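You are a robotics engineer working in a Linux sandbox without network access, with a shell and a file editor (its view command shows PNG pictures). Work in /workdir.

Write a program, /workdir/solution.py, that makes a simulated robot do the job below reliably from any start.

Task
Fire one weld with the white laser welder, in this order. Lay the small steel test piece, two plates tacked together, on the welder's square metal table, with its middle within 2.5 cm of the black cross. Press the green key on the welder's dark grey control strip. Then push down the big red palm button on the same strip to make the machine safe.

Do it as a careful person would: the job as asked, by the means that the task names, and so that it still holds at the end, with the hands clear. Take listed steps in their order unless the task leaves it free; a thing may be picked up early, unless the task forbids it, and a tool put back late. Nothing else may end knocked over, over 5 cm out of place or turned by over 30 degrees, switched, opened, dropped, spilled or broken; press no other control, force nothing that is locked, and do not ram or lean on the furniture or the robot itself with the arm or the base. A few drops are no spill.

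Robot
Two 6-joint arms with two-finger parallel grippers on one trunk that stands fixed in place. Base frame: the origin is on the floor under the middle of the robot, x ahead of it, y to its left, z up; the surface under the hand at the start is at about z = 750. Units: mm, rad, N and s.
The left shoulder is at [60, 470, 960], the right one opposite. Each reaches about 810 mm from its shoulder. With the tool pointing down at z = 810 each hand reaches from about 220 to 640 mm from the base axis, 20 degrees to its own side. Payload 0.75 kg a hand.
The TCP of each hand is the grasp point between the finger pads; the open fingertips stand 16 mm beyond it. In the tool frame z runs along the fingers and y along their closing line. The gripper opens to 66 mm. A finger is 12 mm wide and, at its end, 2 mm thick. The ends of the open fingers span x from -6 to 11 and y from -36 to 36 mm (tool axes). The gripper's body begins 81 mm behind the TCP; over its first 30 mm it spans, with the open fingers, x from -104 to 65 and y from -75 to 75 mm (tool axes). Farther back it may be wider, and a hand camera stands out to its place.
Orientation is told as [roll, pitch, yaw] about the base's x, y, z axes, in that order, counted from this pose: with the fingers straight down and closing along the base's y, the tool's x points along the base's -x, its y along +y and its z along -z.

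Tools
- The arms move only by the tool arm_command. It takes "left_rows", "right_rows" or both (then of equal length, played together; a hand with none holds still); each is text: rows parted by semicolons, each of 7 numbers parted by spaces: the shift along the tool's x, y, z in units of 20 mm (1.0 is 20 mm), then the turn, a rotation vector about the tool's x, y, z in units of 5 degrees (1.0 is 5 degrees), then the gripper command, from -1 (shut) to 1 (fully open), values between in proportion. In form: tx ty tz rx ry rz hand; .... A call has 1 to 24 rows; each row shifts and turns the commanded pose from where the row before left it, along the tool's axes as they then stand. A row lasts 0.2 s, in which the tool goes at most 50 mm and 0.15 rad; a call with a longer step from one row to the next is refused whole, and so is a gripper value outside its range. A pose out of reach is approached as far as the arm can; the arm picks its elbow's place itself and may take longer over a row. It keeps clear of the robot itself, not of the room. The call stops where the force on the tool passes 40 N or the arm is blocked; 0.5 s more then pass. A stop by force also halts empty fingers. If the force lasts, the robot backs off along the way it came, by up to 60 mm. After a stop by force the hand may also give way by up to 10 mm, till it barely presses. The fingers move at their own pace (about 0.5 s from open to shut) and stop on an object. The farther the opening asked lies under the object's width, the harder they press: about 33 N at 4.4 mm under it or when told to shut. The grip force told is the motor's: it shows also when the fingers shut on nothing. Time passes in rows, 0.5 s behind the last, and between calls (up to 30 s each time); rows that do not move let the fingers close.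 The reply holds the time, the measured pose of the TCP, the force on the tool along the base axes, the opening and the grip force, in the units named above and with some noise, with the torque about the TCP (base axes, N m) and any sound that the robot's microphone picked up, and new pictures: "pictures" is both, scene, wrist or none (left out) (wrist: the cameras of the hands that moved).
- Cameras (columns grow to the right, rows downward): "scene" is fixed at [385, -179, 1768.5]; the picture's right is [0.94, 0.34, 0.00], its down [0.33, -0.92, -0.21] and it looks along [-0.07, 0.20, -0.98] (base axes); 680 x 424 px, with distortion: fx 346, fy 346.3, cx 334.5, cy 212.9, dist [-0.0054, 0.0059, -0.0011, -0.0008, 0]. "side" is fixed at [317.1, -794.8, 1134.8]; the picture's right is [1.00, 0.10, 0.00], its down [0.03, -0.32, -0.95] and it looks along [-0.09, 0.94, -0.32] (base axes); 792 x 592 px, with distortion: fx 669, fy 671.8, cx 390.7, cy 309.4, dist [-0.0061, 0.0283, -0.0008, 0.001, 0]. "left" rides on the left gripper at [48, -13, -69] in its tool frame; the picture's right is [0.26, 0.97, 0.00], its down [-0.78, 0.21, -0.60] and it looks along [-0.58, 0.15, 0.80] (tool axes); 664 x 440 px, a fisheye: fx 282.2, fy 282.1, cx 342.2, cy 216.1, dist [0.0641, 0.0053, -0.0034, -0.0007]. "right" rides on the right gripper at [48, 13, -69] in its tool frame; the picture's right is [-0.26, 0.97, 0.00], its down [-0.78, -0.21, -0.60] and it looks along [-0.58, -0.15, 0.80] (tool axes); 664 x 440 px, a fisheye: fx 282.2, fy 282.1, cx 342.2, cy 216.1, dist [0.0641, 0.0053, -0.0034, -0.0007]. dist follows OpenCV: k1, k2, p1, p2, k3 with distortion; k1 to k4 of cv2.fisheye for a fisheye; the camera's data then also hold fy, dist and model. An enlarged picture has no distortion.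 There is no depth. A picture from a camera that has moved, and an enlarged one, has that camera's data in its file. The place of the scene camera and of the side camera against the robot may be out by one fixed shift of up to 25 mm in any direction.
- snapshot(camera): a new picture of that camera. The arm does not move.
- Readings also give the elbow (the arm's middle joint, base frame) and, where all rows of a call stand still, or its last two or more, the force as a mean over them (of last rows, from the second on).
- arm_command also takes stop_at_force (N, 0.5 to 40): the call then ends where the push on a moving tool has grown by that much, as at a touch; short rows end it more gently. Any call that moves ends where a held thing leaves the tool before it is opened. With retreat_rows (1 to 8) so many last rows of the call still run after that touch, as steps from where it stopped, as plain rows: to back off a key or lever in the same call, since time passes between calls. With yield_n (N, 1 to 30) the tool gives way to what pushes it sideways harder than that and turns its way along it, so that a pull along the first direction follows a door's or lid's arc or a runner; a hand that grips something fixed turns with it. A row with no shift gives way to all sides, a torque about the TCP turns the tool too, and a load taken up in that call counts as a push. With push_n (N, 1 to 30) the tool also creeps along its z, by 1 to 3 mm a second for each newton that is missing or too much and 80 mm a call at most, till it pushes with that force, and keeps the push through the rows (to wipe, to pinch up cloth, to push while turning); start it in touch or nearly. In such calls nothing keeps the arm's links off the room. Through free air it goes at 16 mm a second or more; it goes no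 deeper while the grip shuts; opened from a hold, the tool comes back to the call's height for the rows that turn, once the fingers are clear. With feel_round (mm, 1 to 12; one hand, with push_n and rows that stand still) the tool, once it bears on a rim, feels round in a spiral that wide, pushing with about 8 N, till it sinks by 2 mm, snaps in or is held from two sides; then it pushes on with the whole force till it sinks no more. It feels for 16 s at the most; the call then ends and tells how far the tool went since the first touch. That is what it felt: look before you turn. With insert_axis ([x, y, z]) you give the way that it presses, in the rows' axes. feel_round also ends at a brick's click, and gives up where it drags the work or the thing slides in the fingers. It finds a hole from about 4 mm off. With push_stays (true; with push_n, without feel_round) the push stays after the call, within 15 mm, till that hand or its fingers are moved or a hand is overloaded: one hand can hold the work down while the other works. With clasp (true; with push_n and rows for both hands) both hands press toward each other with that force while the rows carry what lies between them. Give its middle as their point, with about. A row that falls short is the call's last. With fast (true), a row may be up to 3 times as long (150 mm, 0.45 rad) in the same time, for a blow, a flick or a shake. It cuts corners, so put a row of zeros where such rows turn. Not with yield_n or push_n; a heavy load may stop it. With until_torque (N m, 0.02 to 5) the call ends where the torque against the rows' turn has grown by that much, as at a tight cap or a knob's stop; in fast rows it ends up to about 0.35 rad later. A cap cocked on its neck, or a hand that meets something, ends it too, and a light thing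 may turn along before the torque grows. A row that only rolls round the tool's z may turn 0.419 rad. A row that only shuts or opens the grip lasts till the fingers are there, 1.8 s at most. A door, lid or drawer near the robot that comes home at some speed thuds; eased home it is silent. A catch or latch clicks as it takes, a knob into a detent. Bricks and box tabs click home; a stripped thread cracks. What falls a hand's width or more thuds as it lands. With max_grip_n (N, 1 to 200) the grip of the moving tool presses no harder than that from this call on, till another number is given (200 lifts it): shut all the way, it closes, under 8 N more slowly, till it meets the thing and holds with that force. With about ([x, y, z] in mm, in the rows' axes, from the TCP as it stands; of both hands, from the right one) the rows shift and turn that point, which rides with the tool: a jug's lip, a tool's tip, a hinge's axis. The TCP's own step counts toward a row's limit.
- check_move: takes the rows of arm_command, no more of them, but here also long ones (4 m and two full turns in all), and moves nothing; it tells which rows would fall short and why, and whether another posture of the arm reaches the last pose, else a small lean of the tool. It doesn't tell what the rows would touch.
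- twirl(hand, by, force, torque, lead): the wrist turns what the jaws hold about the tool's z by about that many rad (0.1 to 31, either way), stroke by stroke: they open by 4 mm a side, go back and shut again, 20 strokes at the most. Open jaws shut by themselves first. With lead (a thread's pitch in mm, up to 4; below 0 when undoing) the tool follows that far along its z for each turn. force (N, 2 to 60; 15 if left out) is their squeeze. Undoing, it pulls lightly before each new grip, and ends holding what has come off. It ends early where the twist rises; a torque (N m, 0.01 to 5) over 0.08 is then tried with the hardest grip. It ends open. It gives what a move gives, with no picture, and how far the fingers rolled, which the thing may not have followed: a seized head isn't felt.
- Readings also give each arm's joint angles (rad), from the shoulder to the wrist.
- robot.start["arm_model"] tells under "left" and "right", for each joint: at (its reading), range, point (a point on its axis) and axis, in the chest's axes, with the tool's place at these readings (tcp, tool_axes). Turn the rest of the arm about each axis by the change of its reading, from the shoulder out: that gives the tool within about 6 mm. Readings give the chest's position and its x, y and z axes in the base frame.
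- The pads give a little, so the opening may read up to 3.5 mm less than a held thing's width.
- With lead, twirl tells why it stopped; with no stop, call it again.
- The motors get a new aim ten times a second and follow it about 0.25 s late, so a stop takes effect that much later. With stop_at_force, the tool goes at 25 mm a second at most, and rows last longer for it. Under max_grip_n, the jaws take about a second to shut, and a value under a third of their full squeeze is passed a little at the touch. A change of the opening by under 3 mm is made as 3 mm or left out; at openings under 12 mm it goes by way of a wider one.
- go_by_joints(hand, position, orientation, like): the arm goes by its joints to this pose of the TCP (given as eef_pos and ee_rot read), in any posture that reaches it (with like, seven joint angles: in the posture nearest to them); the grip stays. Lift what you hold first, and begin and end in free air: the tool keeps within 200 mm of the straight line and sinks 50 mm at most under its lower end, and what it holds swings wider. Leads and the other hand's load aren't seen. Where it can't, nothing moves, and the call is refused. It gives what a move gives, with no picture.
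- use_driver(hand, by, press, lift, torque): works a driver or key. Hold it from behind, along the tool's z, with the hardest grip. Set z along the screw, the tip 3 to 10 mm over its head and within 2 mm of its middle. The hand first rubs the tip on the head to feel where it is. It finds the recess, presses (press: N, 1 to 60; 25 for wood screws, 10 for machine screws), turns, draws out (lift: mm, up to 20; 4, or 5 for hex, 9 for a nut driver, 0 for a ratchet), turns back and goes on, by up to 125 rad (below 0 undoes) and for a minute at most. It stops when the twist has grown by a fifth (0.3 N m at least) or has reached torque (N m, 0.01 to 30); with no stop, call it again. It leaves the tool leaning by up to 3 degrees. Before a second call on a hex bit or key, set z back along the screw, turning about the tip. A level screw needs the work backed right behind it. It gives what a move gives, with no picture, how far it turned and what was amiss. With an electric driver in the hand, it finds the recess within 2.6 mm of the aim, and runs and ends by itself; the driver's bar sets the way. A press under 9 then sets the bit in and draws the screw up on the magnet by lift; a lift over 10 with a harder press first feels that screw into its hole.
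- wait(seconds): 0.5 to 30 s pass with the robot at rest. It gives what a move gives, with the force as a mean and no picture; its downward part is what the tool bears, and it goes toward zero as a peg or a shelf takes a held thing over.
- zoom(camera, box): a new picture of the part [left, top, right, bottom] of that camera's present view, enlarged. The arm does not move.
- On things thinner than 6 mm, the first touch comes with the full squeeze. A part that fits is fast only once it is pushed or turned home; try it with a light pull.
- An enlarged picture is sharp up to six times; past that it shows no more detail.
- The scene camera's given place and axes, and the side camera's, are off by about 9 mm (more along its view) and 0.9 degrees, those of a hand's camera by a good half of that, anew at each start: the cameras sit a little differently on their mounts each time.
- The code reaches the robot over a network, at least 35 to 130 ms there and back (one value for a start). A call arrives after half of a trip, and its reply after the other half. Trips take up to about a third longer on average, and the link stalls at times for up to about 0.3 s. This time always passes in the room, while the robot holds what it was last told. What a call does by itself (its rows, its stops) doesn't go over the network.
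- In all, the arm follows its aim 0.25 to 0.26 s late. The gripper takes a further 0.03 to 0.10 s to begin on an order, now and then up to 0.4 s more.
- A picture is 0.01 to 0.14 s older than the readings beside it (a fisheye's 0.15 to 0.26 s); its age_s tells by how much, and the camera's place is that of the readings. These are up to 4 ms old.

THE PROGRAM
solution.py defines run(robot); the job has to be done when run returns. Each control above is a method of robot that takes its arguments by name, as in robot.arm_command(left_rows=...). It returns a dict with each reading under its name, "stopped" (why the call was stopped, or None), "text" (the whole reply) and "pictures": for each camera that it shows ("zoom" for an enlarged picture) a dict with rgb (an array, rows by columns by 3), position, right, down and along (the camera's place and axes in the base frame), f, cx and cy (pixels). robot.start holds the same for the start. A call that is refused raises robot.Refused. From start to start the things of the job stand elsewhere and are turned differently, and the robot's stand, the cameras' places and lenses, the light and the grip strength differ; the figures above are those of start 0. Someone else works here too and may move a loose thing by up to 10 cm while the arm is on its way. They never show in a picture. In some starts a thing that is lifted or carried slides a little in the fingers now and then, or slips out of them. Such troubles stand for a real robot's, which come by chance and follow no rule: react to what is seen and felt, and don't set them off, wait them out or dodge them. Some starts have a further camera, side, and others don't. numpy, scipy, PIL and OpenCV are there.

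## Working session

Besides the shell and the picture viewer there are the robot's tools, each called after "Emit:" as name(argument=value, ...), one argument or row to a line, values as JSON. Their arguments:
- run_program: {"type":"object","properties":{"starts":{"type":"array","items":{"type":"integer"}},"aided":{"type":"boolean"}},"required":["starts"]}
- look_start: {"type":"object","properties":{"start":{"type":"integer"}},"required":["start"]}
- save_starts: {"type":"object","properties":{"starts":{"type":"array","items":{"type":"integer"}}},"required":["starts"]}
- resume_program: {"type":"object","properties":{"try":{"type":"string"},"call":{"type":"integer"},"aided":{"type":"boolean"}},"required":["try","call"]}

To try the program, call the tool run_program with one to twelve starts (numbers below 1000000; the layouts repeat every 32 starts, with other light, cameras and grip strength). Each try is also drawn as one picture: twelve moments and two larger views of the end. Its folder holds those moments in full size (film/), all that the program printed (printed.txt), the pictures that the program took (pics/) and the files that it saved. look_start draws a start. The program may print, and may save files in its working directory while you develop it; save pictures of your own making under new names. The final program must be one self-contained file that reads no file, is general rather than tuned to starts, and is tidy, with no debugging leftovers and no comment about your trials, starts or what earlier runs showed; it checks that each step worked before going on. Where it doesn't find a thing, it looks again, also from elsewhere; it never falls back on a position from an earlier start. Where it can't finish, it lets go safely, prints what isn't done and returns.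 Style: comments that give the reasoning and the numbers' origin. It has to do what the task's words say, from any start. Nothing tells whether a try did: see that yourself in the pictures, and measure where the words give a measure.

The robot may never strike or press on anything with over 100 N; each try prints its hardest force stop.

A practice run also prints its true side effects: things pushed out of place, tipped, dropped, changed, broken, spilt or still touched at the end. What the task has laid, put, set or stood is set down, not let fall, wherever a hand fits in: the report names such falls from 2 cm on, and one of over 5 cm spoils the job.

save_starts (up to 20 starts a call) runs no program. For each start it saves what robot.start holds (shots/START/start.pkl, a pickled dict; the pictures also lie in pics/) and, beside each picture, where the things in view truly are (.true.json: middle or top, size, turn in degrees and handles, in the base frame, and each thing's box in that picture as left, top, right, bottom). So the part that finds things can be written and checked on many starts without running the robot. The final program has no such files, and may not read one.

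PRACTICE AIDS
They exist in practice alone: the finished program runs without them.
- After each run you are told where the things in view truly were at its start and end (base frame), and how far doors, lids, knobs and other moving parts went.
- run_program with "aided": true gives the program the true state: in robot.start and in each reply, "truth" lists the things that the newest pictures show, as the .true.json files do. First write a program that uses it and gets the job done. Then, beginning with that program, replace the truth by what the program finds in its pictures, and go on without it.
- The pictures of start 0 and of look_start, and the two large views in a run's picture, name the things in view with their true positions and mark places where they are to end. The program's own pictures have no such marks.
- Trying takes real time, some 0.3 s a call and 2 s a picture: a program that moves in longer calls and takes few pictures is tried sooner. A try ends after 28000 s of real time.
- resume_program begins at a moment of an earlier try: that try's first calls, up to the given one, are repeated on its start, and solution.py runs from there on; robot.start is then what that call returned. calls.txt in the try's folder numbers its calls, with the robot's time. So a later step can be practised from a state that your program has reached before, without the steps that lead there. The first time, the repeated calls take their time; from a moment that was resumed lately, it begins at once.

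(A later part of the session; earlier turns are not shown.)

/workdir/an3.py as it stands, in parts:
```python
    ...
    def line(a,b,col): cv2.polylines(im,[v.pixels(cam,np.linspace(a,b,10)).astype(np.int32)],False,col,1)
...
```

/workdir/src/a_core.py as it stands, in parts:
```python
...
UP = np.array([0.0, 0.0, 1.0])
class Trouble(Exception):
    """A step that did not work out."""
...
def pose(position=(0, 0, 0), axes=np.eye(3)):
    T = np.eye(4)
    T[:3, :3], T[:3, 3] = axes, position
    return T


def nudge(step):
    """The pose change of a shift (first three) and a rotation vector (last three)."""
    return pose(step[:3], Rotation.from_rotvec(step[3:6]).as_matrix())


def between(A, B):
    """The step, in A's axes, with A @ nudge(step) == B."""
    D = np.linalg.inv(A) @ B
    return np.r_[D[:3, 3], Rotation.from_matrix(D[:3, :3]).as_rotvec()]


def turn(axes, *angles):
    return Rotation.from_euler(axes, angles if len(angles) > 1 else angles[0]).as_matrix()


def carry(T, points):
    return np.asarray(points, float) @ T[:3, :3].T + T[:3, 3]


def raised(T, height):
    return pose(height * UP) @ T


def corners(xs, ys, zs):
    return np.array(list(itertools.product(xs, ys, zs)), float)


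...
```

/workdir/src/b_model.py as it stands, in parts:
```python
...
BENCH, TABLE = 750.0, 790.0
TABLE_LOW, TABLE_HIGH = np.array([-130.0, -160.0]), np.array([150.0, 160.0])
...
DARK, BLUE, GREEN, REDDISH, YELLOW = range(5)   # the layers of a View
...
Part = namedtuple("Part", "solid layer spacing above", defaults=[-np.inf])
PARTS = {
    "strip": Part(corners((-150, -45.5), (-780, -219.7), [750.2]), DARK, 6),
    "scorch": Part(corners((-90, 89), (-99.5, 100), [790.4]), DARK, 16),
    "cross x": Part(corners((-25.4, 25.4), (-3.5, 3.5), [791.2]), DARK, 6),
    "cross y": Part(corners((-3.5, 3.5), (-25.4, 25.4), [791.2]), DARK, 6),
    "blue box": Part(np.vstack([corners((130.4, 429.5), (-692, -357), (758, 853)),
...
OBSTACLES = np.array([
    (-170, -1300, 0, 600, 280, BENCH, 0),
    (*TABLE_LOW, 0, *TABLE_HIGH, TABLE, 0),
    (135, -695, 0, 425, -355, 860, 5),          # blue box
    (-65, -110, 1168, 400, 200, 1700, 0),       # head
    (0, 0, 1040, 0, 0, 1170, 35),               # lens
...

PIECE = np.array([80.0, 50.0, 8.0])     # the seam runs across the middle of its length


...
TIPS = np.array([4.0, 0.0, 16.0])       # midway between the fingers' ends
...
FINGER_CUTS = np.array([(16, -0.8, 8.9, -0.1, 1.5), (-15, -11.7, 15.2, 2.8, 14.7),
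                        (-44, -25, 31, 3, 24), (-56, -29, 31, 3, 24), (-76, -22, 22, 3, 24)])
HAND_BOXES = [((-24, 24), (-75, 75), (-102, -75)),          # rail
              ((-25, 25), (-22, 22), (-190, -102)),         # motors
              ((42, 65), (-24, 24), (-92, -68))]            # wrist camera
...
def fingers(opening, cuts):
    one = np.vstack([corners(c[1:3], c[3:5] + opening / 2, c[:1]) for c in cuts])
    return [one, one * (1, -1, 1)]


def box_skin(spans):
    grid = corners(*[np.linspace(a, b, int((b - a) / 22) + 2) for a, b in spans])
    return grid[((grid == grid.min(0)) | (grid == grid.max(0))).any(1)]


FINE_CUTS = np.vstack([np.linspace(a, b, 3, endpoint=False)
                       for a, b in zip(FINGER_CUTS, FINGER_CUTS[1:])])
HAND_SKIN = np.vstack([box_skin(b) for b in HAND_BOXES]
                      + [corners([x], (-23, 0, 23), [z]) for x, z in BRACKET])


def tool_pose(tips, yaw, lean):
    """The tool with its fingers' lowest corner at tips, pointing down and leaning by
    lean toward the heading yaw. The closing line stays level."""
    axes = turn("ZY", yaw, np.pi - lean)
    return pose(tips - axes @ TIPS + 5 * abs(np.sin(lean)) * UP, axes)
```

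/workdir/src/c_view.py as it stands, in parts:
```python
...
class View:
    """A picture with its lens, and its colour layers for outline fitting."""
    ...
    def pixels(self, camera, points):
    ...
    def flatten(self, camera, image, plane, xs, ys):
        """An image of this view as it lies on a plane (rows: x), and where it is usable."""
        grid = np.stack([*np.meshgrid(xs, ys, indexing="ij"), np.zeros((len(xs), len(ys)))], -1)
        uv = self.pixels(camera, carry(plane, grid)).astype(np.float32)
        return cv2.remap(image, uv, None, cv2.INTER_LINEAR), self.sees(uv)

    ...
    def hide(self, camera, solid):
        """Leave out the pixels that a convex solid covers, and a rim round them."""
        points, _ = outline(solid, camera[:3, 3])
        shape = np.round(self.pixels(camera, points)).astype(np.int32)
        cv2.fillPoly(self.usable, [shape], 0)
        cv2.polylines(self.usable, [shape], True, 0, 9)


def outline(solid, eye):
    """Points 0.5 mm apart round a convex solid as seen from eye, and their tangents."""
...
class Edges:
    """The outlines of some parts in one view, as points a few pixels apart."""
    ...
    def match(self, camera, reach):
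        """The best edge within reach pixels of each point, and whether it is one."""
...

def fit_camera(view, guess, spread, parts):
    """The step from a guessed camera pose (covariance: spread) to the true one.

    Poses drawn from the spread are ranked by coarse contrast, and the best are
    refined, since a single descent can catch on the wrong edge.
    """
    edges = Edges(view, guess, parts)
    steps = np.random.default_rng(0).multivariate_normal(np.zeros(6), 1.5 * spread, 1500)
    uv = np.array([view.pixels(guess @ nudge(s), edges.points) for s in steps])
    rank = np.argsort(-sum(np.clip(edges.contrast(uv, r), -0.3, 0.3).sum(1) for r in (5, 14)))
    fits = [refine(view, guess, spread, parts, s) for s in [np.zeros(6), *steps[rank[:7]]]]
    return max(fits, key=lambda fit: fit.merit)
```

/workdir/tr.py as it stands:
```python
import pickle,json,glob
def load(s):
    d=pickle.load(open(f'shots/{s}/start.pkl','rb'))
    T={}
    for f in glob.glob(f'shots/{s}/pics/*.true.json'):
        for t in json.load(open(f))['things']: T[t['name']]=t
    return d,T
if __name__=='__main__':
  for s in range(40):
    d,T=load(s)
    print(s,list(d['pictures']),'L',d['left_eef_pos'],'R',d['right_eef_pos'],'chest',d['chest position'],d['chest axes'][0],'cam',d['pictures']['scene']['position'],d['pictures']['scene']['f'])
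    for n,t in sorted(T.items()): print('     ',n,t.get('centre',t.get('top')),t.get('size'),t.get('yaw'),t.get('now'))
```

```bash
cd /workdir && cat > src/e_plan.py <<'E'
# ------------------------------------------------------------------ the arm's geometry
# Link lengths and the crank in the upper arm, from the robot's arm model. The joints:
# waist, shoulder, elbow, forearm roll, wrist bend, wrist twist.
UPPER, FORE, HAND, CRANK = 305.85, 300.0, 199.75, 0.196
# Inside the joints' ranges, and off the straight elbow and the straight wrist. Near a
# straight elbow the joints' friction reads as a force big enough to stop the arm.
JOINT_LOW = np.array([-2.9, -1.7, 0.62, -2.9, 0.2, -2.98])
JOINT_HIGH = np.array([2.9, 1.18, 2.9, 2.9, 2.1, 2.98])
# Balls along the upper arm (0 to 1) and the forearm (1 to 2), and their radii.
LINK_BALLS = np.array([(0.5, 35), (0.75, 45), (1, 50), (1.15, 45), (1.3, 28), (1.4, 28), (1.5, 28),
                       (1.6, 35), (1.7, 35), (1.8, 32), (1.9, 35), (2, 35)])
FINGER_SKIN = np.vstack(fingers(OPEN, FINE_CUTS))


def links(q):
    """Elbow, wrist and tool pose as seen from the shoulder."""
    elbow = UPPER * turn("ZY", q[0], q[1] + CRANK)[:, 2]
    axes = turn("ZY", q[0], q[1] + q[2])
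    wrist = elbow + FORE * axes[:, 2]
    axes = axes @ turn("ZYZ", *q[3:])
    return elbow, wrist, pose(wrist + HAND * axes[:, 2], axes)


def forward(q):
    return links(q)[2]


def inverse(tool):
    """Joints for a tool pose, elbow up. Out of reach, the elbow comes out straight."""
    wrist = tool[:3, 3] - HAND * tool[:3, 2]
    span = np.clip(np.linalg.norm(wrist), 50, UPPER + FORE - 0.01)
    waist = np.arctan2(wrist[1], wrist[0])
    shoulder = (np.arctan2(np.hypot(*wrist[:2]), wrist[2]) - CRANK
                - np.arccos((UPPER ** 2 + span ** 2 - FORE ** 2) / (2 * UPPER * span)))
    elbow = np.arccos((span ** 2 - UPPER ** 2 - FORE ** 2) / (2 * UPPER * FORE)) + CRANK
    rest = Rotation.from_matrix(turn("ZY", waist, shoulder + elbow).T @ tool[:3, :3])
    return np.r_[waist, shoulder, elbow, rest.as_euler("ZYZ")]


def levers(q):
    """How far the hand's weight hangs out from shoulder and elbow, in half metres."""
    elbow, _, tool = links(q)
    reach = np.hypot(*carry(tool, (0, 0, -110))[:2])
    return np.array([reach, reach - elbow[0] * np.cos(q[0]) - elbow[1] * np.sin(q[0])]) / 500


def dead_band(q):
    """The least and the most by which a command can lead the joints without moving
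    them. These are about four fifths of what was measured, so as not to overshoot."""
    lever = levers(q)[0]
    droop = np.array([0, -6 * lever, -2, 0, 0, 0]) / 1000
    friction = np.array([2, 15 * lever, 7, 1, 1, 1]) / 1000
    return droop - friction, droop + friction


def gaps(points, obstacles=OBSTACLES):
    """The distance of each point to the nearest obstacle; below 0 inside one."""
    out = np.maximum(obstacles[:, :3] - points[:, None], points[:, None] - obstacles[:, 3:6])

    def signed(a, b):
        return np.hypot(np.maximum(a, 0), np.maximum(b, 0)) + np.minimum(np.maximum(a, b), 0)

    return signed(signed(out[..., 0], out[..., 1]) - obstacles[:, 6], out[..., 2]).min(1)


def joint_line(a, b, pace):
    """Joints from a (left out) to b, in steps of about pace mm of the hand."""
    step = between(forward(a), forward(b))
    length = max(np.linalg.norm(step[:3]), 200 * np.linalg.norm(step[3:]),
                 200 * np.abs(b - a).max())
    return list(np.linspace(a, b, int(length / pace) + 2)[1:])


def tool_line(A, B, count):
    """Poses from A (left out) to B along a straight line."""
    return [A @ nudge(between(A, B) * k / count) for k in range(1, count + 1)]


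E
cat > src/f_arm.py <<'E'
# ------------------------------------------------------------------ one arm
class Arm:
    """An arm that is steered in the welder's frame.

    Its readings are off by up to 15 mm and 6 degrees. Every wrist picture tells where
    the hand truly is, and a Kalman filter puts the difference down to 20 numbers: the
    shoulder's pose (6), the joints' zeros (6), the sag of shoulder and elbow (2) and
    a remainder at the tool that drifts as the arm moves (6).
    """

    def __init__(self, robot, side, welder):
        self.robot, self.side = robot, side
        start = robot.start
        chest = pose(start["chest position"], np.transpose(start["chest axes"]))
        self.shoulder = pose(carry(chest, start["arm_model"][side]["point"][1]))
        self.anchor = np.linalg.inv(welder) @ self.shoulder
        self.error = np.zeros(20)
        self.spread = np.diag([18, 18, 2, 0.003, 0.003, 0.025, 0.015, 0.015, 0.015, 0.04, 0.04,
                               0.04, 0.006, 0.02, 2, 2, 2, 0.008, 0.008, 0.008]) ** 2
        self.grip = 1.0
        self.command = None     # the commanded pose, unknown until it is set outright
        self.note(start)
        self.looked_from = self.q
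        # The fingers are always in view: they tell how the camera sits on the hand.
        view = View(start["pictures"][side])
        mount = np.linalg.inv(self.shoulder @ forward(self.q)) @ view.given
        parts = {str(k): Part(solid, DARK, 2.5, above=-14)
                 for k, solid in enumerate(fingers(self.opening, FINGER_CUTS[:2]))}
        self.mount = mount @ nudge(
            fit_camera(view, mount, np.diag([4.0] * 3 + [0.008] * 3) ** 2, parts).step)

    def note(self, reply):
        self.reply = reply
        self.opening = reply[f"{self.side}_grip_width"]
        self.push = reply[f"{self.side}_ft_force"][2]
        read = pose(reply[f"{self.side}_eef_pos"],
                    turn("xyz", *reply[f"{self.side}_ee_rot"]) @ turn("Y", np.pi))
        self.q = inverse(np.linalg.inv(self.shoulder) @ read)

    # -- where the hand is
    @staticmethod
    def slack(q, error):
        return error[6:12] + np.r_[0, error[12:14] * levers(q), 0, 0, 0]

    def tool_at(self, q, error):
        return (nudge(error[:6]) @ self.anchor @ forward(q + self.slack(q, error))
                @ nudge(error[14:]))

    @property
    def tool(self):
        return self.tool_at(self.q, self.error)

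    def joints(self, tool):
        """The joint readings at which the hand truly has this pose."""
        true = inverse(np.linalg.inv(nudge(self.error[:6]) @ self.anchor) @ tool
                       @ np.linalg.inv(nudge(self.error[14:])))
        return true - self.slack(true, self.error)

    def learn(self, view, piece=None):
        """Correct the arm's model from one of its pictures; tell whether that worked."""
        moved = min(np.abs(self.q - self.looked_from).sum() + 0.1, 1.5)
        self.spread[14:, 14:] += moved * np.diag([1.5] * 3 + [0.008] * 3) ** 2
        self.looked_from = self.q
        guess = self.tool @ self.mount
        for solid in fingers(self.opening, FINGER_CUTS) + [corners(*HAND_BOXES[0])]:
            view.hide(self.mount, solid)
        if piece is not None:
            view.hide(guess, carry(piece, 1.2 * PIECE_SOLID))
        slope = np.stack([between(guess, self.tool_at(self.q, self.error + 1e-5 * e) @ self.mount)
                          for e in np.eye(20)], 1) / 1e-5
        spread = slope @ self.spread @ slope.T + np.diag([0.5] * 3 + [0.002] * 3) ** 2
        fit = fit_camera(view, guess, spread, PARTS)
        view.camera = guess
        if not convincing(fit):
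            return False
        view.camera, view.shown = guess @ nudge(fit.step), fit.shown
        gain = self.spread @ slope.T @ np.linalg.inv(spread)
        self.error = self.error + gain @ fit.step
        self.spread = self.spread - gain @ (spread - fit.spread) @ gain.T
        return True

    def look(self, piece=None):
        self.play([], still=2, pictures="wrist")
        view = View(self.reply["pictures"][self.side])
        self.learn(view, piece)
        return view

    # -- room to move
    def clearance(self, q, floor=0):
        """The least gap of arm and hand, and that of the open fingers to what stands
        higher than floor. Joints beyond their limits count as no gap."""
        beyond = np.max(np.maximum(JOINT_LOW - q, q - JOINT_HIGH))
        elbow, wrist, tool = links(q + self.slack(q, self.error))
        tool = tool @ nudge(self.error[14:])
        frame = nudge(self.error[:6]) @ self.anchor
        t = LINK_BALLS[:, :1]
        body = np.vstack([np.where(t < 1, t * elbow, elbow + (t - 1) * (wrist - elbow)),
                          carry(tool, HAND_SKIN)])
        radii = np.r_[LINK_BALLS[:, 1], np.zeros(len(HAND_SKIN))]
        tips = carry(tool, FINGER_SKIN)
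        gap = min((gaps(carry(frame, body)) - radii).min(),
                  gaps(np.vstack([body, tips]), PLATFORM).min())
        return (gap if beyond <= 0 else min(gap, -100 * beyond),
                gaps(carry(frame, tips), OBSTACLES[OBSTACLES[:, 5] > floor]).min())

    def route(self, goal):
        """Joint waypoints to goal: straight if that is clear, else by a detour."""
        start = np.clip(self.q, JOINT_LOW + 0.05, JOINT_HIGH - 0.05)
        ends = [(forward(q)[:3, 3], min(self.clearance(q))) for q in (start, goal)]

        def shortfall(points, limit):
            worst = 0
            for a, b in zip(points, points[1:]):
                for q in joint_line(a, b, 30):
                    # 30 mm are wanted, except where an end of the way has less itself.
                    tcp = forward(q)[:3, 3]
                    wanted = min(30, *(gap - 3 + 0.1 * np.linalg.norm(tcp - end)
                                       for end, gap in ends))
                    worst = max(worst, wanted - min(self.clearance(q)))
                    if worst >= limit:
                        return worst
            return worst

        chance = np.random.default_rng(0)
        best, least = None, 12.0
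        for k in range(500):
            size = min(k / 200, 1) * np.array([0.3, 0.6, 0.7, 0.5, 0.5, 0.8])
            vias = np.linspace(start, goal, 4)[1:3] + size * (
                chance.normal(size=6) + 0.6 * chance.normal(size=(2, 6)))
            points = [start, *vias, goal]
            short = shortfall(points, least)
            if short < least:
                best, least = points, short
            if least <= 0:
                break
        if best is None:
            raise Trouble(f"the {self.side} arm has no clear way")
        return best

    # -- moving
    def play(self, commands, still=0, **options):
        """Send commanded joints as rows. Returns False if the arm was stopped."""
        if self.command is None:
            self.take_command()
        steps = []
        for q in commands:
            goal = forward(q)
            step = between(self.command, goal)
            count = int(max(np.linalg.norm(step[:3]) / 45, np.linalg.norm(step[3:]) / 0.14)) + 1
            for tool in tool_line(self.command, goal, count):
                steps.append(between(self.command, tool))
                self.command = tool
        rows = [" ".join(f"{v:.4f}" for v in (*s[:3] / 20, *np.degrees(s[3:]) / 5, self.grip))
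                for s in steps + [np.zeros(6)] * still]
        for k in range(0, len(rows), 24):
            self.note(self.robot.arm_command(
                **{f"{self.side}_rows": ";".join(rows[k:k + 24])}, **options))
            if self.reply["stopped"]:
                self.command = forward(self.q)
                return False
        return True

    def take_command(self):
        """Rows are steps from the commanded pose, so set that once to a known one."""
        self.command = forward(self.q)
        tool = self.shoulder @ self.command
        angles = Rotation.from_matrix(tool[:3, :3] @ turn("Y", np.pi)).as_euler("xyz")
        try:
            self.note(self.robot.go_by_joints(
                hand=self.side, position=tool[:3, 3].tolist(), orientation=angles.tolist(),
                like=self.reply[f"{self.side}_joint angles"]))
        except self.robot.Refused:
            pass    # the reading is near enough; trim() takes up the rest

    def lead(self):
        return np.zeros(6) if self.command is None else inverse(self.command) - self.q

    def follow(self, waypoints, pace=30):
        """Move through joint waypoints, the command leading each joint by its friction."""
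        commands, lead, last = [], self.lead(), self.q
        for goal in waypoints:
            for q in joint_line(last, goal, pace):
                lead = np.clip(lead + 8 * (q - last), *dead_band(q))
                commands.append(q + lead)
                last = q
        if not self.play(commands):
            raise Trouble(f"the {self.side} arm was stopped: {self.reply['stopped']}")

    def creep(self, tool):
        """One small step toward a pose. What a joint stays behind adds up in its lead."""
        goal = self.joints(tool)
        miss, lead = goal - self.q, self.lead()
        low, high = dead_band(goal)
        lead = np.clip(lead + 4 * miss, np.minimum(lead, low), np.maximum(lead, high))
        if not self.play([goal + lead]):
            raise Trouble(f"the {self.side} arm was stopped: {self.reply['stopped']}")

    def trim(self, tool, within=1.5):
        """Creep until the hand is over the place; its height matters less."""
        for _ in range(5):
            miss = (tool - self.tool)[:3, 3] * (1, 1, 0.3)
            if np.linalg.norm(miss) < within:
                return
            self.creep(tool)

    def travel(self, tool):
        self.follow(self.route(self.joints(tool)))

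    def glide(self, *tools, pace=15):
        """Move the hand along straight lines."""
        path = [self.tool]
        for tool in tools:
            length = np.linalg.norm((tool - path[-1])[:3, 3])
            path += tool_line(path[-1], tool, int(length / pace) + 1)
        self.follow([self.joints(tool) for tool in path[1:]], pace + 5)

    def set_grip(self, grip):
        self.grip = grip
        self.play([], still=4)


E
sed -i 's/^PIECE = np.array(\[80.0, 50.0, 8.0\]) .*/&\nPIECE_SOLID = corners((-0.5, 0.5), (-0.5, 0.5), (0, 1)) * PIECE/; s/^TIPS = np.array.*/OPEN = 66.0\n&/' src/b_model.py
python3 - <<'E'
s=open('/workdir/src/b_model.py').read()
s=s.replace('''
PIECE = np.array([80.0''','''# The robot's own platform and the foot of the arm, as seen from a shoulder.
PLATFORM = np.array([(-600, -1100, -900, 110, 1100, -127, 0), (0, 0, -900, 0, 0, 30, 70)], float)

PIECE = np.array([80.0''',1)
open('/workdir/src/b_model.py','w').write(s)
s=open('/workdir/src/c_view.py').read()
s=s.replace('''def fit_camera(view''','''def convincing(fit):
    """A right fit puts half or more of the outline points on edges, a wrong one a third."""
    return fit.points >= 30 and fit.share >= 0.42


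def fit_camera(view''',1)
open('/workdir/src/c_view.py','w').write(s)
E
cat > src/d0_welder.py <<'E'
# ------------------------------------------------------------------ finding the welder
def colour_spots(view):
    """(place on the welder, place in the base frame) of the key, the red button and the
    blue box: the best spots of their colour and size, at their height."""
    xs, ys = np.arange(100, 1000, 4.0), np.arange(-800, 800, 4.0)
    for name in ("key", "red", "blue box"):
        solid, layer = PARTS[name][:2]
        top = np.r_[solid.mean(0)[:2], solid[:, 2].max() - 3]
        flat, usable = view.flatten(view.given, view.layers[layer], pose(top * UP), xs, ys)
        flat, size = np.clip(flat - 0.1, 0, 0.3) * usable, np.ptp(solid[:, 0]) / 12
        response = ndimage.gaussian_filter(flat, size) - ndimage.gaussian_filter(flat, 2 * size)
        row, column = np.unravel_index(response.argmax(), response.shape)
        if response.max() > 0.02:
            yield complex(*top[:2]), complex(xs[row], ys[column])


def find_welder(views):
    """The welder's pose in the base frame, or None. Any two spots propose one; the
    proposals that most spots agree with are checked against the welder's outlines."""
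    spots = np.array([spot for view in views for spot in colour_spots(view)]).reshape(-1, 2)
    proposals = []
    for (a, seen_a), (b, seen_b) in itertools.combinations(spots, 2):
        if a != b and abs(abs(seen_a - seen_b) - abs(a - b)) < 50:
            spin = np.exp(1j * np.angle((seen_a - seen_b) / (a - b)))
            origin = (seen_a + seen_b - spin * (a + b)) / 2
            votes = np.exp(-(np.abs(origin + spin * spots[:, 0] - spots[:, 1]) / 45) ** 2).sum()
            proposals.append((votes, pose((origin.real, origin.imag, 0),
                                          turn("Z", np.angle(spin)))))
    for _, welder in sorted(proposals, key=lambda p: -p[0])[:4]:
        for view in views:
            if place_camera(view, welder):
                # The welder stands level: keep only the place and heading of its middle.
                seen, middle = view.given @ np.linalg.inv(view.camera), np.array([0, -350, BENCH])
                axes = turn("Z", np.arctan2(seen[1, 0], seen[0, 0]))
                return pose((carry(seen, middle) - axes @ middle) * (1, 1, 0), axes)
    return None


def place_camera(view, welder):
    """Find where a picture was taken from, given roughly where the welder stands."""
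    guess = np.linalg.inv(welder) @ view.given
    fit = fit_camera(view, guess, np.diag([20.0] * 3 + [0.04, 0.04, 0.07]) ** 2, PARTS)
    if convincing(fit):
        view.camera, view.shown = guess @ nudge(fit.step), fit.shown
    return convincing(fit)


E
cat > lib.py <<'E'
import sys,time,glob
for _f in sorted(glob.glob('/workdir/src/[a-y]*.py'),key=lambda f:f.replace('d0','d!')): exec(compile(open(_f).read(),_f,'exec'))
from tr import *; from mont import *
np.set_printoptions(precision=1,suppress=True,linewidth=200)
class Fake:
    def __init__(s,d): s.start=d
def draw(v,cam=None,parts=None,piece=None):
    cam=v.camera if cam is None else cam; parts=parts or PARTS
    im=v.lens['rgb'][...,::-1].copy(); im[v.usable==0]=im[v.usable==0]//4*3+np.uint8([0,0,30])
    e=Edges(v,cam,parts); t,ok=e.match(cam,3); uv=v.pixels(cam,e.points); ok&=np.linalg.norm(t-uv,axis=1)<1.5
    for u,k in zip(uv,ok): cv2.circle(im,(int(u[0]+.5),int(u[1]+.5)),1,(0,255,0) if k else (0,0,255),-1)
    if piece is not None:
        for u in v.pixels(cam,outline(carry(piece,PIECE_SOLID[1::2]),cam[:3,3])[0][::8]): cv2.circle(im,(int(u[0]+.5),int(u[1]+.5)),1,(255,0,255),-1)
    return im
E
cat > t2.py <<'E'
from lib import *
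for s in range(int(sys.argv[1]),40,2):
    d,T=load(s); o=np.array(T['laser welder table']['top'])*[1,1,0]; t=time.time()
    V=[View(d['pictures'][k]) for k in ('scene','left','right')]
    n=[len(list(colour_spots(v))) for v in V]
    W=find_welder(V)
    if W is None: print(s,'NONE',n); continue
    out=[]
    for h,v in zip(('left','right'),V[1:]):
        a=Arm(Fake(d),h,W); ok=a.learn(v); out.append((ok,round(sum(c*f for c,f in v.shown.values())/max(1,sum(c for c,f in v.shown.values())),2)))
    print(s,n,(W[:3,3]-o)[:2],round(np.degrees(W[1,0]),1),V[0].camera is not None,out,round(time.time()-t,1))
E
export OMP_NUM_THREADS=1; python3 t2.py 0 > o0.txt 2>&1 & python3 t2.py 1 > o1.txt 2>&1; wait; cat o0.txt o1.txt | sed 's/np.float64//g'
```

```text
0 [3, 3, 3] [-39.6  22. ] 0.1 True [(True, (0.9)), (True, (0.95))] 4.3
2 [3, 3, 3] [  8.5 -17.7] -0.1 True [(True, (0.88)), (True, (0.94))] 4.5
4 [3, 2, 3] [-26.6  17.5] -0.4 True [(True, (0.88)), (True, (0.97))] 4.4
6 [2, 3, 3] [  4.6 -25. ] 0.7 True [(True, (0.93)), (True, (0.96))] 3.5
8 [2, 3, 3] [-15.1   2.4] 0.2 True [(True, (0.93)), (True, (0.95))] 2.3
10 [3, 2, 3] [ 0.8 17.7] 0.2 True [(True, (0.9)), (True, (0.97))] 2.5
12 [3, 2, 3] [14.5 14.1] -0.5 True [(True, (0.9)), (True, (0.95))] 2.2
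14 [3, 3, 3] [16.8 23.4] -0.4 True [(True, (0.94)), (True, (0.96))] 2.4
16 [3, 3, 3] [26.6 -4.4] 0.3 True [(True, (0.92)), (True, (0.97))] 2.3
18 [3, 3, 3] [4.7 2.5] -0.3 True [(True, (0.92)), (True, (0.94))] 2.2
20 [3, 2, 3] [-12.  -17.7] -0.1 True [(True, (0.91)), (True, (0.97))] 2.6
22 [3, 2, 3] [-16.9   6.4] 1.4 True [(True, (0.92)), (True, (0.92))] 2.5
24 [3, 2, 3] [ 19.7 -14.2] -0.1 True [(True, (0.92)), (True, (0.97))] 2.4
26 [3, 2, 3] [4.9 8.8] -0.3 True [(True, (0.84)), (True, (0.93))] 2.4
28 [3, 3, 3] [ -0.2 -11.4] -0.5 True [(True, (0.92)), (True, (0.97))] 2.5
30 [3, 3, 3] [ -8.9 -24.1] 0.9 True [(True, (0.91)), (True, (0.96))] 2.3
32 [2, 3, 3] [27.8  1.4] -0.4 True [(True, (0.94)), (True, (1.0))] 2.8
34 [3, 3, 3] [ 9.5 20.3] -0.7 True [(True, (0.94)), (True, (0.96))] 2.4
36 [2, 2, 3] [17.  16.6] -0.5 True [(True, (0.9)), (True, (0.95))] 2.0
38 [3, 3, 3] [ 7.7 -7.2] -0.6 True [(True, (0.92)), (True, (0.97))] 2.0
1 [3, 3, 3] [32.6  0.8] -0.5 True [(True, (0.94)), (True, (0.97))] 4.7
3 [3, 3, 3] [ 5.  16.2] 0.1 True [(True, (0.86)), (True, (0.98))] 4.0
5 [3, 2, 3] [21.2  7.2] -0.7 True [(True, (0.9)), (True, (0.96))] 4.3
7 [3, 3, 3] [-24.2  -6.3] -0.1 True [(True, (0.97)), (True, (0.93))] 2.9
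9 [2, 2, 3] [30.9  4.9] -0.6 True [(True, (0.89)), (True, (0.95))] 2.6
11 [3, 0, 3] [ 9.4 -2.3] -0.1 True [(False, 0.0), (True, (0.96))] 2.2
13 [3, 3, 3] [-11.6   5.1] 0.3 True [(True, (0.97)), (True, (0.98))] 2.3
15 [3, 3, 3] [14.6  2.2] -0.1 True [(True, (0.96)), (True, (0.97))] 2.1
17 [3, 2, 3] [ 9.8 -8.6] -1.2 True [(True, (0.84)), (True, (0.97))] 2.2
19 [3, 3, 3] [ -4.3 -18.5] 0.2 True [(True, (0.96)), (True, (0.96))] 2.2
21 [3, 2, 3] [17. -7.] 0.8 True [(True, (0.89)), (True, (0.98))] 2.3
23 [2, 3, 3] [ 7.7 -9.9] -0.2 True [(True, (0.97)), (True, (0.99))] 2.2
25 [3, 2, 3] [ 22.2 -36.5] -0.4 True [(True, (0.89)), (True, (0.97))] 2.1
27 [3, 3, 3] [-1.3  3.3] -0.1 True [(True, (0.83)), (True, (0.92))] 2.3
29 [3, 3, 3] [  3.5 -24. ] -0.0 True [(True, (0.94)), (True, (0.96))] 2.2
31 [3, 3, 3] [-10.8  14.6] 0.1 True [(True, (0.9)), (True, (0.96))] 2.3
33 [3, 3, 3] [-22.1   9.5] -0.7 True [(True, (0.96)), (True, (0.95))] 2.3
35 [3, 3, 3] [ 10.8 -12.1] 0.6 True [(True, (0.92)), (True, (0.97))] 2.2
37 [3, 2, 3] [ 13.5 -16.9] -1.7 True [(True, (0.9)), (True, (0.94))] 2.1
39 [3, 3, 3] [-5.4  1.1] 0.2 True [(True, (0.96)), (True, (0.98))] 2.1
```

```bash
cd /workdir && export OMP_NUM_THREADS=1 && cat > t3.py <<'E'
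from lib import *
import os
for s in map(int,sys.argv[1:]):
    f=f'runs/004_start{s}/log.pkl'
    if not os.path.exists(f): print(s,'no log'); continue
    L=pickle.load(open(f,'rb')); d=L[0][1]
    V=[View(d['pictures'][k]) for k in ('scene','left','right')]; W=find_welder(V)
    a=Arm(Fake(d),'left',W); a.learn(V[1])
    print(s)
    for i,(tag,d) in enumerate(L):
        if 'cmd' not in d or d['cmd'][0]!='left': continue
        a.note(d); T0=a.tool; txt=''
        if 'left' in d['pictures']:
            v=View(d['pictures']['left']); ok=a.learn(v); e=between(T0,a.tool); n=sum(c for c,f in v.shown.values())
            txt=f"{ok} {n} {sum(c*f for c,f in v.shown.values())/max(n,1):.2f} {(a.tool-T0)[:3,3]} {np.degrees(e[3:])}"
        print(' ',i,a.tool[:3,3].round(),np.round(a.clearance(a.q)),txt,(d['stopped'] or '')[:20])
E
python3 t3.py 1 15 17 > o0.txt 2>&1 & python3 t3.py 18 27 > o1.txt 2>&1; wait; cat o0.txt o1.txt
```

```text
1
  7 [ -64. -306.  990.] [ 74. 175.] True 225 0.92 [-1.9  0.9 -1.2] [ 0.1 -0.2  0.3] 
  8 [ -24. -305.  958.] [ 79. 170.] True 141 0.86 [-0.7 -0.7 -0.2] [-0.  -0.1  0. ] 
  9 [ -26. -306.  941.] [ 74. 153.] True 160 0.89 [-0.5  0.2 -0.4] [-0.  -0.1 -0.1] 
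  10 [ -62. -306.  928.] [ 76. 134.]  
  11 [ -55. -300.  923.] [ 38. 128.]  
  12 [ 147. -267.  915.] [-6. 84.] True 161 0.99 [-2.  -0.7 -0.3] [0.3 0.3 0.1] 
  13 [ 152. -268.  842.] [-6. 71.] True 138 0.99 [-0.3  0.5 -1.5] [ 0.1 -0.2 -0.2] 
  14 [  98. -245.  825.] [-2. 57.] True 108 0.98 [-1.4  1.3  0.5] [ 0.2  0.2 -0.1] stopped in row 4 (le
  15 [  83. -174.  805.] [-13.  -0.] True 95 0.93 [2.2 0.4 0.2] [-0.5 -0.4 -0.7] stopped in row 8 (le
  16 [  67. -179.  798.] [-11.   1.] True 80 0.75 [-0.5 -0.2  0.1] [-0.1 -0.4  0.3] stopped in row 5 (le
  17 [ -42. -360.  838.] [71. 58.]  
  18 [ -75. -444.  878.] [-35.  86.]  
  19 [ -77. -441.  870.] [-36.  77.]  
  20 [ -69. -440.  867.] [-36.  76.] True 226 0.98 [ 8.8  0.  -1.3] [0.1 0.7 0.1] 
  21 [ -68. -440.  865.] [-41.  73.] True 227 1.00 [ 0.2  0.2 -0. ] [ 0.  -0.  -0.1] 
  22 [  22. -275.  909.] [ 27. 129.] True 163 0.94 [-3.2 -1.8  1.2] [0.2 0.  0.4] 
  23 [  99. -301.  994.] [-14. 127.] True 94 0.98 [ 0.6  1.4 -1.3] [-0.3  0.2 -0.3] 
  24 [ 103. -303.  997.] [-35. 128.] True 90 0.63 [ 1.2  1.4 -0. ] [-0.2 -0.6 -0.5] 
  25 [ -25. -193.  858.] [26. 39.]  
15
  7 [ -63. -296.  985.] [-13. 172.] True 197 0.90 [0.6 0.1 0.3] [-0.  -0.1 -0.1] 
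  8 [ -22. -296.  943.] [ 76. 158.] True 136 0.80 [ 0.1 -0.2  0.1] [-0.2  0.1  0. ] 
  9 [ -23. -297.  937.] [ 69. 153.] True 164 0.85 [ 0.1 -0.   0.1] [-0.  -0.  -0.1] 
  10 [ -59. -298.  921.] [ 74. 131.]  
  11 [ -62. -297.  910.] [ 38. 117.]  
  12 [  74. -221.  913.] [ -6. 120.] True 171 0.99 [0.1 0.3 0.7] [ 0.  -0.1 -0.1] 
  13 [  79. -224.  845.] [-2. 71.] True 142 0.96 [ 0.2  0.1 -0.5] [ 0.1 -0.1 -0.1] 
  14 [ -30. -196.  862.] [31. 64.] True 171 0.98 [ 0.5 -0.5 -0.5] [0.1 0.  0. ] 
  15 [-33. -99. 854.] [10. 45.] True 189 0.86 [-3.1 -0.6 -0.9] [-0.2  0.1 -0.3] 
  16 [-12.  -2. 836.] [18. 27.] True 188 0.67 [-1.4 -2.   0.5] [-0.1 -0.2 -0. ] 
  17 [ -62. -195.  874.] [74. 67.]  
  18 [ -61. -299.  925.] [ 72. 135.]  
  19 [ -59. -298.  909.] [ 38. 119.]  
  20 [  70. -219.  909.] [ -5. 122.] True 172 0.90 [-0.6 -1.2  2.5] [0.2 0.5 1. ] stopped in row 8 (le
  21 [  74. -220.  844.] [-3. 73.] True 109 0.96 [-0.1  0.1 -1.3] [ 0.1 -0.4  0.1] 
  22 [ -47. -208.  870.] [42. 85.] True 124 0.86 [-0.3  1.9 -0.7] [ 0.1  0.1 -0.4] 
  23 [ -48. -109.  862.] [31. 56.] True 127 0.96 [0.8 0.1 0.6] [-0.   0.2 -0.1] 
  24 [-30. -11. 842.] [23. 37.] True 160 0.73 [-3.9 -0.5 -1. ] [ 0.5  0.2 -0.4] 
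  25 [ -80. -204.  880.] [-7. 80.]  
17
  7 [ -62. -297.  983.] [ 69. 173.] True 201 0.91 [-1.3  0.4 -0.1] [-0.1  0.  -0. ] 
  8 [ -21. -301.  963.] [ 75. 170.] True 137 0.83 [-0.4 -0.7 -0.1] [ 0.2  0.  -0.2] 
  9 [ -22. -302.  938.] [ 67. 153.] True 118 0.85 [-0.1  0.1  0.1] [-0.2 -0.1  0.1] 
  10 [ -59. -302.  926.] [ 69. 135.]  
  11 [ -62. -300.  913.] [ 35. 119.]  
  12 [   4. -246.  906.] [ -6. 129.] True 152 1.00 [ 0.7 -1.4  1.1] [ 0.4 -0.8 -0.2] stopped in row 7 (le
  13 [   8. -249.  841.] [25. 72.] True 123 0.97 [ 0.5 -0.4 -0.3] [-0.2  0.1 -0.1] 
  14 [ -83. -234.  872.] [49. 95.] True 179 0.98 [ 0.2 -0.1 -0. ] [ 0.1 -0.1 -0. ] 
  15 [ -79. -137.  865.] [70. 56.] True 145 0.90 [ 0.5 -0.5 -0.2] [-0.   0.2 -0. ] 
  16 [-54. -39. 847.] [30. 38.] True 154 0.75 [-0.9 -1.2 -1. ] [-0.2 -0.1 -0.3] 
  17 [-113. -230.  878.] [62. 85.]  
  18 [-117. -330.  928.] [ 92. 136.]  
  19 [-116. -332.  917.] [ 76. 126.]  
  20 [   2. -245.  910.] [ -8. 133.] True 174 0.87 [ 0.6 -0.3  1.1] [0.1 0.2 0.4] 
  21 [   7. -249.  839.] [25. 74.] True 110 0.95 [ 0.1  0.3 -0.4] [-0.1  0.   0. ] 
  22 [ -82. -233.  871.] [49. 95.] True 123 0.87 [0.1 0.  0.5] [0. 0. 0.] 
  23 [ -79. -135.  865.] [70. 59.] True 106 0.92 [0.7 0.1 0.1] [-0.   0.1 -0.1] 
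  24 [-52. -38. 847.] [27. 41.] True 89 0.83 [ 0.7 -0.2  0.2] [ 0.1 -0.   0.1] 
  25 [-102. -191.  873.] [-7. 70.]  
18
  7 [ -83. -285.  988.] [-39. 162.] True 205 0.88 [-2.   1.2 -2.1] [-0.2  0.2 -0.1] 
  8 [ -41. -286.  950.] [ 78. 159.] True 173 0.86 [ 0.7 -2.2  1. ] [ 0.2 -0.3 -0.1] 
  9 [ -44. -288.  944.] [ 78. 153.] True 145 0.82 [ 0.2 -0.1  0.1] [-0.1  0.  -0. ] 
  10 [ -78. -287.  922.] [ 78. 130.]  
  11 [ -83. -290.  915.] [ 63. 122.]  
  12 [-133. -234.  898.] [ 76. 114.] True 195 0.93 [-0.7 -1.3 -0.5] [ 0.6 -0.3 -0.2] 
  13 [-128. -237.  842.] [85. 64.] True 196 0.88 [0.5 0.3 0.1] [ 0.1  0.1 -0. ] 
  14 [ -55. -193.  883.] [47. 80.] True 161 0.90 [-0.3 -0.3  0.2] [ 0.1 -0.  -0.1] 
  15 [-56. -96. 856.] [26. 46.] True 179 0.81 [-3.2 -0.  -1.2] [-0.1  0.  -0.3] 
  16 [-34.   1. 848.] [31. 39.] True 158 0.71 [-1.2 -2.4  0.1] [-0.1 -0.  -0.1] 
  17 [ -85. -189.  878.] [88. 69.]  
  18 [ -80. -288.  930.] [ 79. 138.]  
  19 [ -81. -290.  912.] [ 63. 122.]  
  20 [-128. -232.  898.] [ 74. 115.] True 79 0.86 [-1.1  0.7  1. ] [-0.3 -0.1  0.2] 
  21 [-126. -235.  842.] [94. 64.] True 83 0.81 [-0.4  0.2  0.6] [ 0.1 -0.1  0. ] 
  22 [ -55. -191.  882.] [47. 85.] True 126 0.74 [-0.5 -0.3 -0.3] [ 0.2 -0.1  0.1] 
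  23 [-55. -94. 856.] [26. 49.] True 105 0.85 [-0.1 -1.  -0.1] [0.1 0.1 0.1] 
  24 [-35.   1. 848.] [32. 42.] True 149 0.63 [-4.3 -0.6 -1.4] [ 0.4  0.5 -0.3] 
  25 [ -87. -188.  878.] [89. 73.]  
27
  7 [ -58. -296.  984.] [ 79. 173.] True 194 0.86 [-0.  -0.2 -0.1] [-0.1  0.   0.1] 
  8 [ -19. -299.  954.] [ 87. 166.] True 127 0.80 [-0.5  0.   0.1] [ 0.   0.1 -0.1] 
  9 [ -21. -299.  935.] [ 81. 151.] True 112 0.70 [0.3 0.3 0.2] [-0.1 -0.1 -0. ] 
  10 [ -55. -299.  924.] [ 83. 134.]  
  11 [ -61. -299.  907.] [ 45. 112.]  
  12 [ -67. -200.  890.] [39. 90.] True 164 0.91 [ 0.7 -0.2  0.8] [ 0.1 -0.4 -0.3] 
  13 [ -65. -202.  832.] [64. 46.] True 156 0.85 [-0.1  0.1 -0. ] [-0.1  0.  -0. ] 
  14 [ -35. -198.  862.] [35. 64.] True 155 0.88 [-0.6  0.4 -0.5] [0.1 0.  0. ] 
  15 [ -35. -102.  852.] [15. 44.] True 161 0.76 [-1.4 -0.3 -0.4] [-0.2 -0.1 -0.5] 
  16 [-14.  -6. 840.] [18. 31.] True 156 0.73 [-0.7 -1.9  0.2] [-0.2 -0.  -0.1] 
  17 [ -62. -198.  873.] [77. 68.]  
  18 [ -57. -299.  924.] [ 81. 133.]  
  19 [ -60. -299.  905.] [ 45. 114.]  
  20 [ -67. -200.  890.] [39. 96.] True 124 0.78 [-1.1  1.3 -0.1] [ 0.3  0.1 -0.2] 
  21 [ -64. -203.  832.] [65. 53.] True 104 0.82 [0.  0.2 0. ] [ 0.1 -0.   0.3] 
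  22 [ -35. -198.  862.] [36. 72.] True 130 0.79 [-0.7  0.3 -0.1] [ 0.1  0.2 -0.2] 
  23 [ -34. -101.  852.] [17. 47.] True 109 0.83 [ 2.  -0.3  0.4] [-0.1  0.1  0.6] 
  24 [-15.  -4. 840.] [19. 35.] True 159 0.65 [-3.4 -0.7 -0.3] [ 0.4  0.2 -0.2] 
  25 [ -63. -197.  872.] [79. 71.]  
```

```bash
cd /workdir && export OMP_NUM_THREADS=1 && cat > src/g_grasp.py <<'E'
# ------------------------------------------------------------------ planning the move
HOVER = 25.0    # clears the piece, or the table, by more than the arm droops
# hold: the tool's pose in the piece's frame. way: the piece's poses up to the cross.
Plan = namedtuple("Plan", "hold way")


def strain(arm, tools, floor):
    """A cost for coming close to things or to full stretch; infinite for a touch."""
    cost = 0
    for tool in tools:
        q = arm.joints(tool)
        body, tips = arm.clearance(q, floor)
        if body < 0 or tips < 0:
            return np.inf
        cost = max(cost, max(25 - body, 0) ** 2 / 20 + max(8 - tips, 0) ** 2 / 2
                   + 200 * max(0.9 - q[2], 0) ** 2 + 200 * max(abs(q[5]) - 2.75, 0) ** 2)
    return cost


def plan_way(arm, piece, hold, goal):
    """(cost, poses) of the best level carry. It may bow out toward the robot, which
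    keeps the forearm from under the lens."""
    best = np.inf, None
    away = piece[:3, 3] - np.r_[np.clip(piece[:2, 3], TABLE_LOW, TABLE_HIGH), piece[2, 3]]
    if np.linalg.norm(away) > PIECE[0] / 2 + 15:
        away = 0 * away
    lifted = pose(8 * away / (np.linalg.norm(away) + 1e-9)) @ raised(piece, HOVER)
    over = raised(goal, HOVER)
    for out, back in itertools.product((0, 50, 100, 150, 200), (0, 50)):
        drawn = pose((-out, 0, 0)) @ lifted
        way = [lifted, drawn, raised(drawn, TABLE - piece[2, 3]), pose((-back, 0, 0)) @ over, over]
        cost = 0.03 * (out + back)
        if cost < best[0]:
            poses = [T for A, B in zip(way, way[1:])
                     for T in tool_line(A, B, int(np.linalg.norm((B - A)[:3, 3]) / 30) + 1)]
            if min(gaps(carry(T, PIECE_SKIN)).min() for T in poses) > 3:
                cost += strain(arm, [T @ hold for T in poses], piece[2, 3])
                best = min(best, (cost, way + [goal]), key=lambda b: b[0])
    return best


def plan_move(arm, piece):
    """Choose how to hold the piece across its width, and how to carry it to the cross.

    The lens over the cross leaves no room for an upright hand, and a far piece is out
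    of an upright hand's reach, so the hand leans, alike at both ends of the way.
    """
    holds = []
    for flip, lean, offset in itertools.product((0, np.pi), range(-48, 49, 4),
                                                (0, 10, -10, 18, -18, 26, -26)):
        # Held off its middle, the piece twists in the fingers. With a lean over zero
        # the camera is on the hand's underside, where it sees less.
        holds.append((0.15 * abs(lean) + 0.03 * offset ** 2 + 0.3 * abs(offset) + 6 * (lean > 0),
                      tool_pose(np.array([offset, 0, 0]), flip, np.radians(lean))))
    best, least = None, np.inf
    for cost, hold in sorted(holds, key=lambda h: h[0]):
        if cost < least:
            cost += strain(arm, [piece @ hold, raised(piece, HOVER) @ hold], piece[2, 3])
        if cost >= least:
            continue
        goals = []
        for spin in range(-90, 91, 10):
            goal = pose(TABLE * UP, turn("Z", np.radians(spin)) @ piece[:3, :3])
            goals.append((0.05 * abs(spin)
                          + strain(arm, [goal @ hold, raised(goal, HOVER) @ hold], TABLE), goal))
        extra, goal = min(goals, key=lambda g: g[0])
        if cost + extra < least:
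            toll, way = plan_way(arm, piece, hold, goal)
            if cost + extra + toll < least:
                best, least = Plan(hold, way), cost + extra + toll
    if best is None:
        raise Trouble("the piece lies where the hand cannot grip it")
    return best


E
python3 - <<'E'
s=open('/workdir/src/b_model.py').read()
s=s.replace('''

def tool_pose''','''PIECE_SKIN = box_skin(zip(PIECE_SOLID.min(0), PIECE_SOLID.max(0)))


def tool_pose''',1).replace("BRACKET])\nPIECE","BRACKET])\nPIECE")
open('/workdir/src/b_model.py','w').write(s)
E
grep -n -B3 -A3 "^PIECE_SKIN" src/b_model.py
cat > t4.py <<'E'
from lib import *
for s in range(int(sys.argv[1]),32,2):
    d,T=load(s); o=np.array(T['laser welder table']['top'])*[1,1,0]; c=np.array(T['tacked steel coupon']['centre'])-o
    a=Arm(Fake(d),'left',pose(o)); a.learn(View(d['pictures']['left']))
    P=pose((c[0],c[1],750),turn('Z',np.pi/2)); t=time.time()
    try: p=plan_move(a,P)
    except Trouble as e: print(s,e); continue
    t1=time.time()-t
    G=P@p.hold; lean=np.degrees(np.arcsin(-G[2,0])); off=carry(p.hold,TIPS)[0]
    q=a.joints(G); qg=a.joints(p.way[-1]@p.hold); t=time.time()
    try:
        r=a.route(a.joints(raised(G,HOVER))); L=[q_ for x,y in zip(r,r[1:]) for q_ in joint_line(x,y,30)]; rr=(len(L),round(min(min(a.clearance(x)) for x in L)))
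    except Trouble as e: rr=e
    print(s,o[:2],c[:2].round(),'lean %.0f off %.0f spin %.0f'%(lean,off,np.degrees(between(P,p.way[-1])[5])),'out',round(p.way[0][0,3]-p.way[1][0,3]),round(p.way[3][0,3]),'el %.2f tw %.2f %.2f'%(q[2],q[5],qg[5]),np.round(a.clearance(q,750)),np.round(a.clearance(qg,790))[0],'t %.1f'%t1,rr,'%.1f'%(time.time()-t))
E
python3 t4.py 0 > o0.txt 2>&1 & python3 t4.py 1 > o1.txt 2>&1; wait; cat o0.txt o1.txt | sort -n
```

```text
80-                       for a, b in zip(FINGER_CUTS, FINGER_CUTS[1:])])
81-HAND_SKIN = np.vstack([box_skin(b) for b in HAND_BOXES]
82-                      + [corners([x], (-23, 0, 23), [z]) for x, z in BRACKET])
83:PIECE_SKIN = box_skin(zip(PIECE_SOLID.min(0), PIECE_SOLID.max(0)))
84-
85-
86-def tool_pose(tips, yaw, lean):
0 [470. 350.] [ -23. -328.] lean -24 off -10 spin 30 out 0 -50 el 1.20 tw -2.02 -1.64 [40.  5.] 27.0 t 2.3 (12, 20) 0.0
1 [420. 350.] [ 153. -260.] lean 28 off -10 spin 30 out 150 -50 el 0.66 tw 1.20 1.70 [ 7. 54.] 13.0 t 0.4 (18, 0) 0.0
2 [470. 350.] [ -20. -245.] lean -24 off 0 spin 30 out 0 -50 el 1.53 tw -1.85 -1.71 [22. 29.] 34.0 t 2.8 (12, 25) 0.0
3 [420. 400.] [  32. -380.] lean -24 off 0 spin 30 out 50 -50 el 1.23 tw -2.09 -1.43 [23. 41.] 34.0 t 1.7 (13, 24) 0.0
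4 [420. 350.] [ -23. -292.] lean -24 off 0 spin 30 out 0 -50 el 1.54 tw -1.86 -1.53 [22.  8.] 34.0 t 1.7 (12, 16) 0.0
5 the piece lies where the hand cannot grip it
6 [420. 350.] [  36. -313.] lean -24 off 0 spin 30 out 50 -50 el 1.28 tw -2.04 -1.58 [24. 54.] 34.0 t 1.8 (12, 25) 0.0
7 [470. 350.] [ -14. -218.] lean -24 off 0 spin 30 out 50 -50 el 1.58 tw -1.74 -1.69 [22.  9.] 34.0 t 1.2 (13, 25) 0.0
8 [420. 350.] [  38. -308.] lean 36 off 0 spin 40 out 50 -50 el 1.37 tw 1.45 2.17 [35. 64.] 20.0 t 1.8 (18, 25) 0.0
9 [420. 350.] [  89. -329.] lean 32 off 0 spin 50 out 50 -50 el 0.91 tw 1.24 1.83 [42. 20.] 23.0 t 2.0 (15, 20) 0.0
10 [370. 400.] [   7. -381.] lean -24 off 0 spin 30 out 50 -50 el 1.51 tw -2.09 -1.31 [34. 38.] 34.0 t 1.0 (12, 25) 0.0
11 [370. 300.] [ 100. -357.] lean 28 off 18 spin 40 out 100 -50 el 0.77 tw 0.98 1.75 [22.  7.] 22.0 t 0.9 the left arm has no clear way 1.4
12 the piece lies where the hand cannot grip it
13 [470. 350.] [  59. -275.] lean -24 off 0 spin 30 out 100 -50 el 1.05 tw -2.00 -1.71 [22. 57.] 34.0 t 0.9 (13, 25) 0.0
14 [420. 350.] [ 119. -262.] lean -24 off 0 spin 30 out 150 -50 el 0.94 tw -1.87 -1.53 [17. 45.] 34.0 t 1.5 (15, 19) 0.1
15 the piece lies where the hand cannot grip it
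16 [420. 400.] [  56. -336.] lean -24 off 0 spin 30 out 100 -50 el 1.26 tw -2.04 -1.53 [33. 24.] 34.0 t 0.7 (14, 24) 0.0
17 [370. 350.] [  59. -209.] lean -24 off 0 spin -30 out 0 0 el 0.97 tw 0.69 1.04 [48. 45.] 28.0 t 0.6 (13, 25) 0.1
18 [520. 350.] [-107. -242.] lean -24 off 0 spin -20 out 50 0 el 0.83 tw 0.61 1.19 [44. 14.] 32.0 t 0.8 (12, 25) 0.0
19 [470. 350.] [  37. -283.] lean 32 off 0 spin 50 out 50 -50 el 1.17 tw 1.36 1.60 [24. 63.] 23.0 t 1.8 (18, 25) 0.0
20 [420. 300.] [   5. -310.] lean 36 off 0 spin 40 out 0 -50 el 1.31 tw 1.36 2.12 [35. 33.] 20.0 t 1.7 (18, 25) 0.0
21 [420. 300.] [ 107. -252.] lean -24 off 0 spin 30 out 150 -50 el 0.90 tw -2.04 -1.77 [ 7. 36.] 34.0 t 1.2 (13, 6) 0.1
22 [420. 300.] [  -3. -268.] lean -24 off 0 spin 30 out 0 -50 el 1.41 tw -2.01 -1.74 [22. 36.] 34.0 t 3.2 (13, 25) 0.0
23 [370. 300.] [   0. -218.] lean -24 off 0 spin -40 out 0 0 el 0.85 tw 0.59 1.12 [48. 34.] 29.0 t 0.8 (12, 25) 0.0
24 [420. 400.] [  24. -235.] lean -28 off 0 spin 0 out 0 0 el 0.94 tw 0.62 0.74 [49. 44.] 25.0 t 0.8 (12, 25) 0.0
25 [470. 350.] [ -39. -264.] lean -24 off 0 spin 30 out 0 -50 el 1.57 tw -1.94 -1.74 [22. 19.] 34.0 t 0.9 (13, 19) 0.0
26 [420. 400.] [ -33. -330.] lean -20 off 0 spin -30 out 0 0 el 0.77 tw 0.59 1.31 [58. 15.] 19.0 t 1.8 (12, 17) 0.0
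27 [420. 350.] [ -65. -201.] lean -28 off 0 spin -10 out 0 0 el 1.28 tw 0.50 0.84 [41. 32.] 29.0 t 0.5 (12, 25) 0.0
28 the piece lies where the hand cannot grip it
29 [470. 300.] [ -92. -217.] lean -24 off 0 spin 30 out 0 -50 el 1.72 tw -1.86 -1.85 [22.  8.] 34.0 t 1.0 (13, 25) 0.0
30 [420. 300.] [  74. -355.] lean 48 off 0 spin 40 out 50 0 el 0.86 tw 1.44 2.73 [15. 13.] 15.0 t 1.5 (18, 13) 0.0
31 [370. 350.] [  72. -367.] lean -36 off 10 spin 30 out 100 -50 el 1.31 tw -1.76 -0.73 [20.  8.] 31.0 t 1.3 (13, 8) 0.0
```

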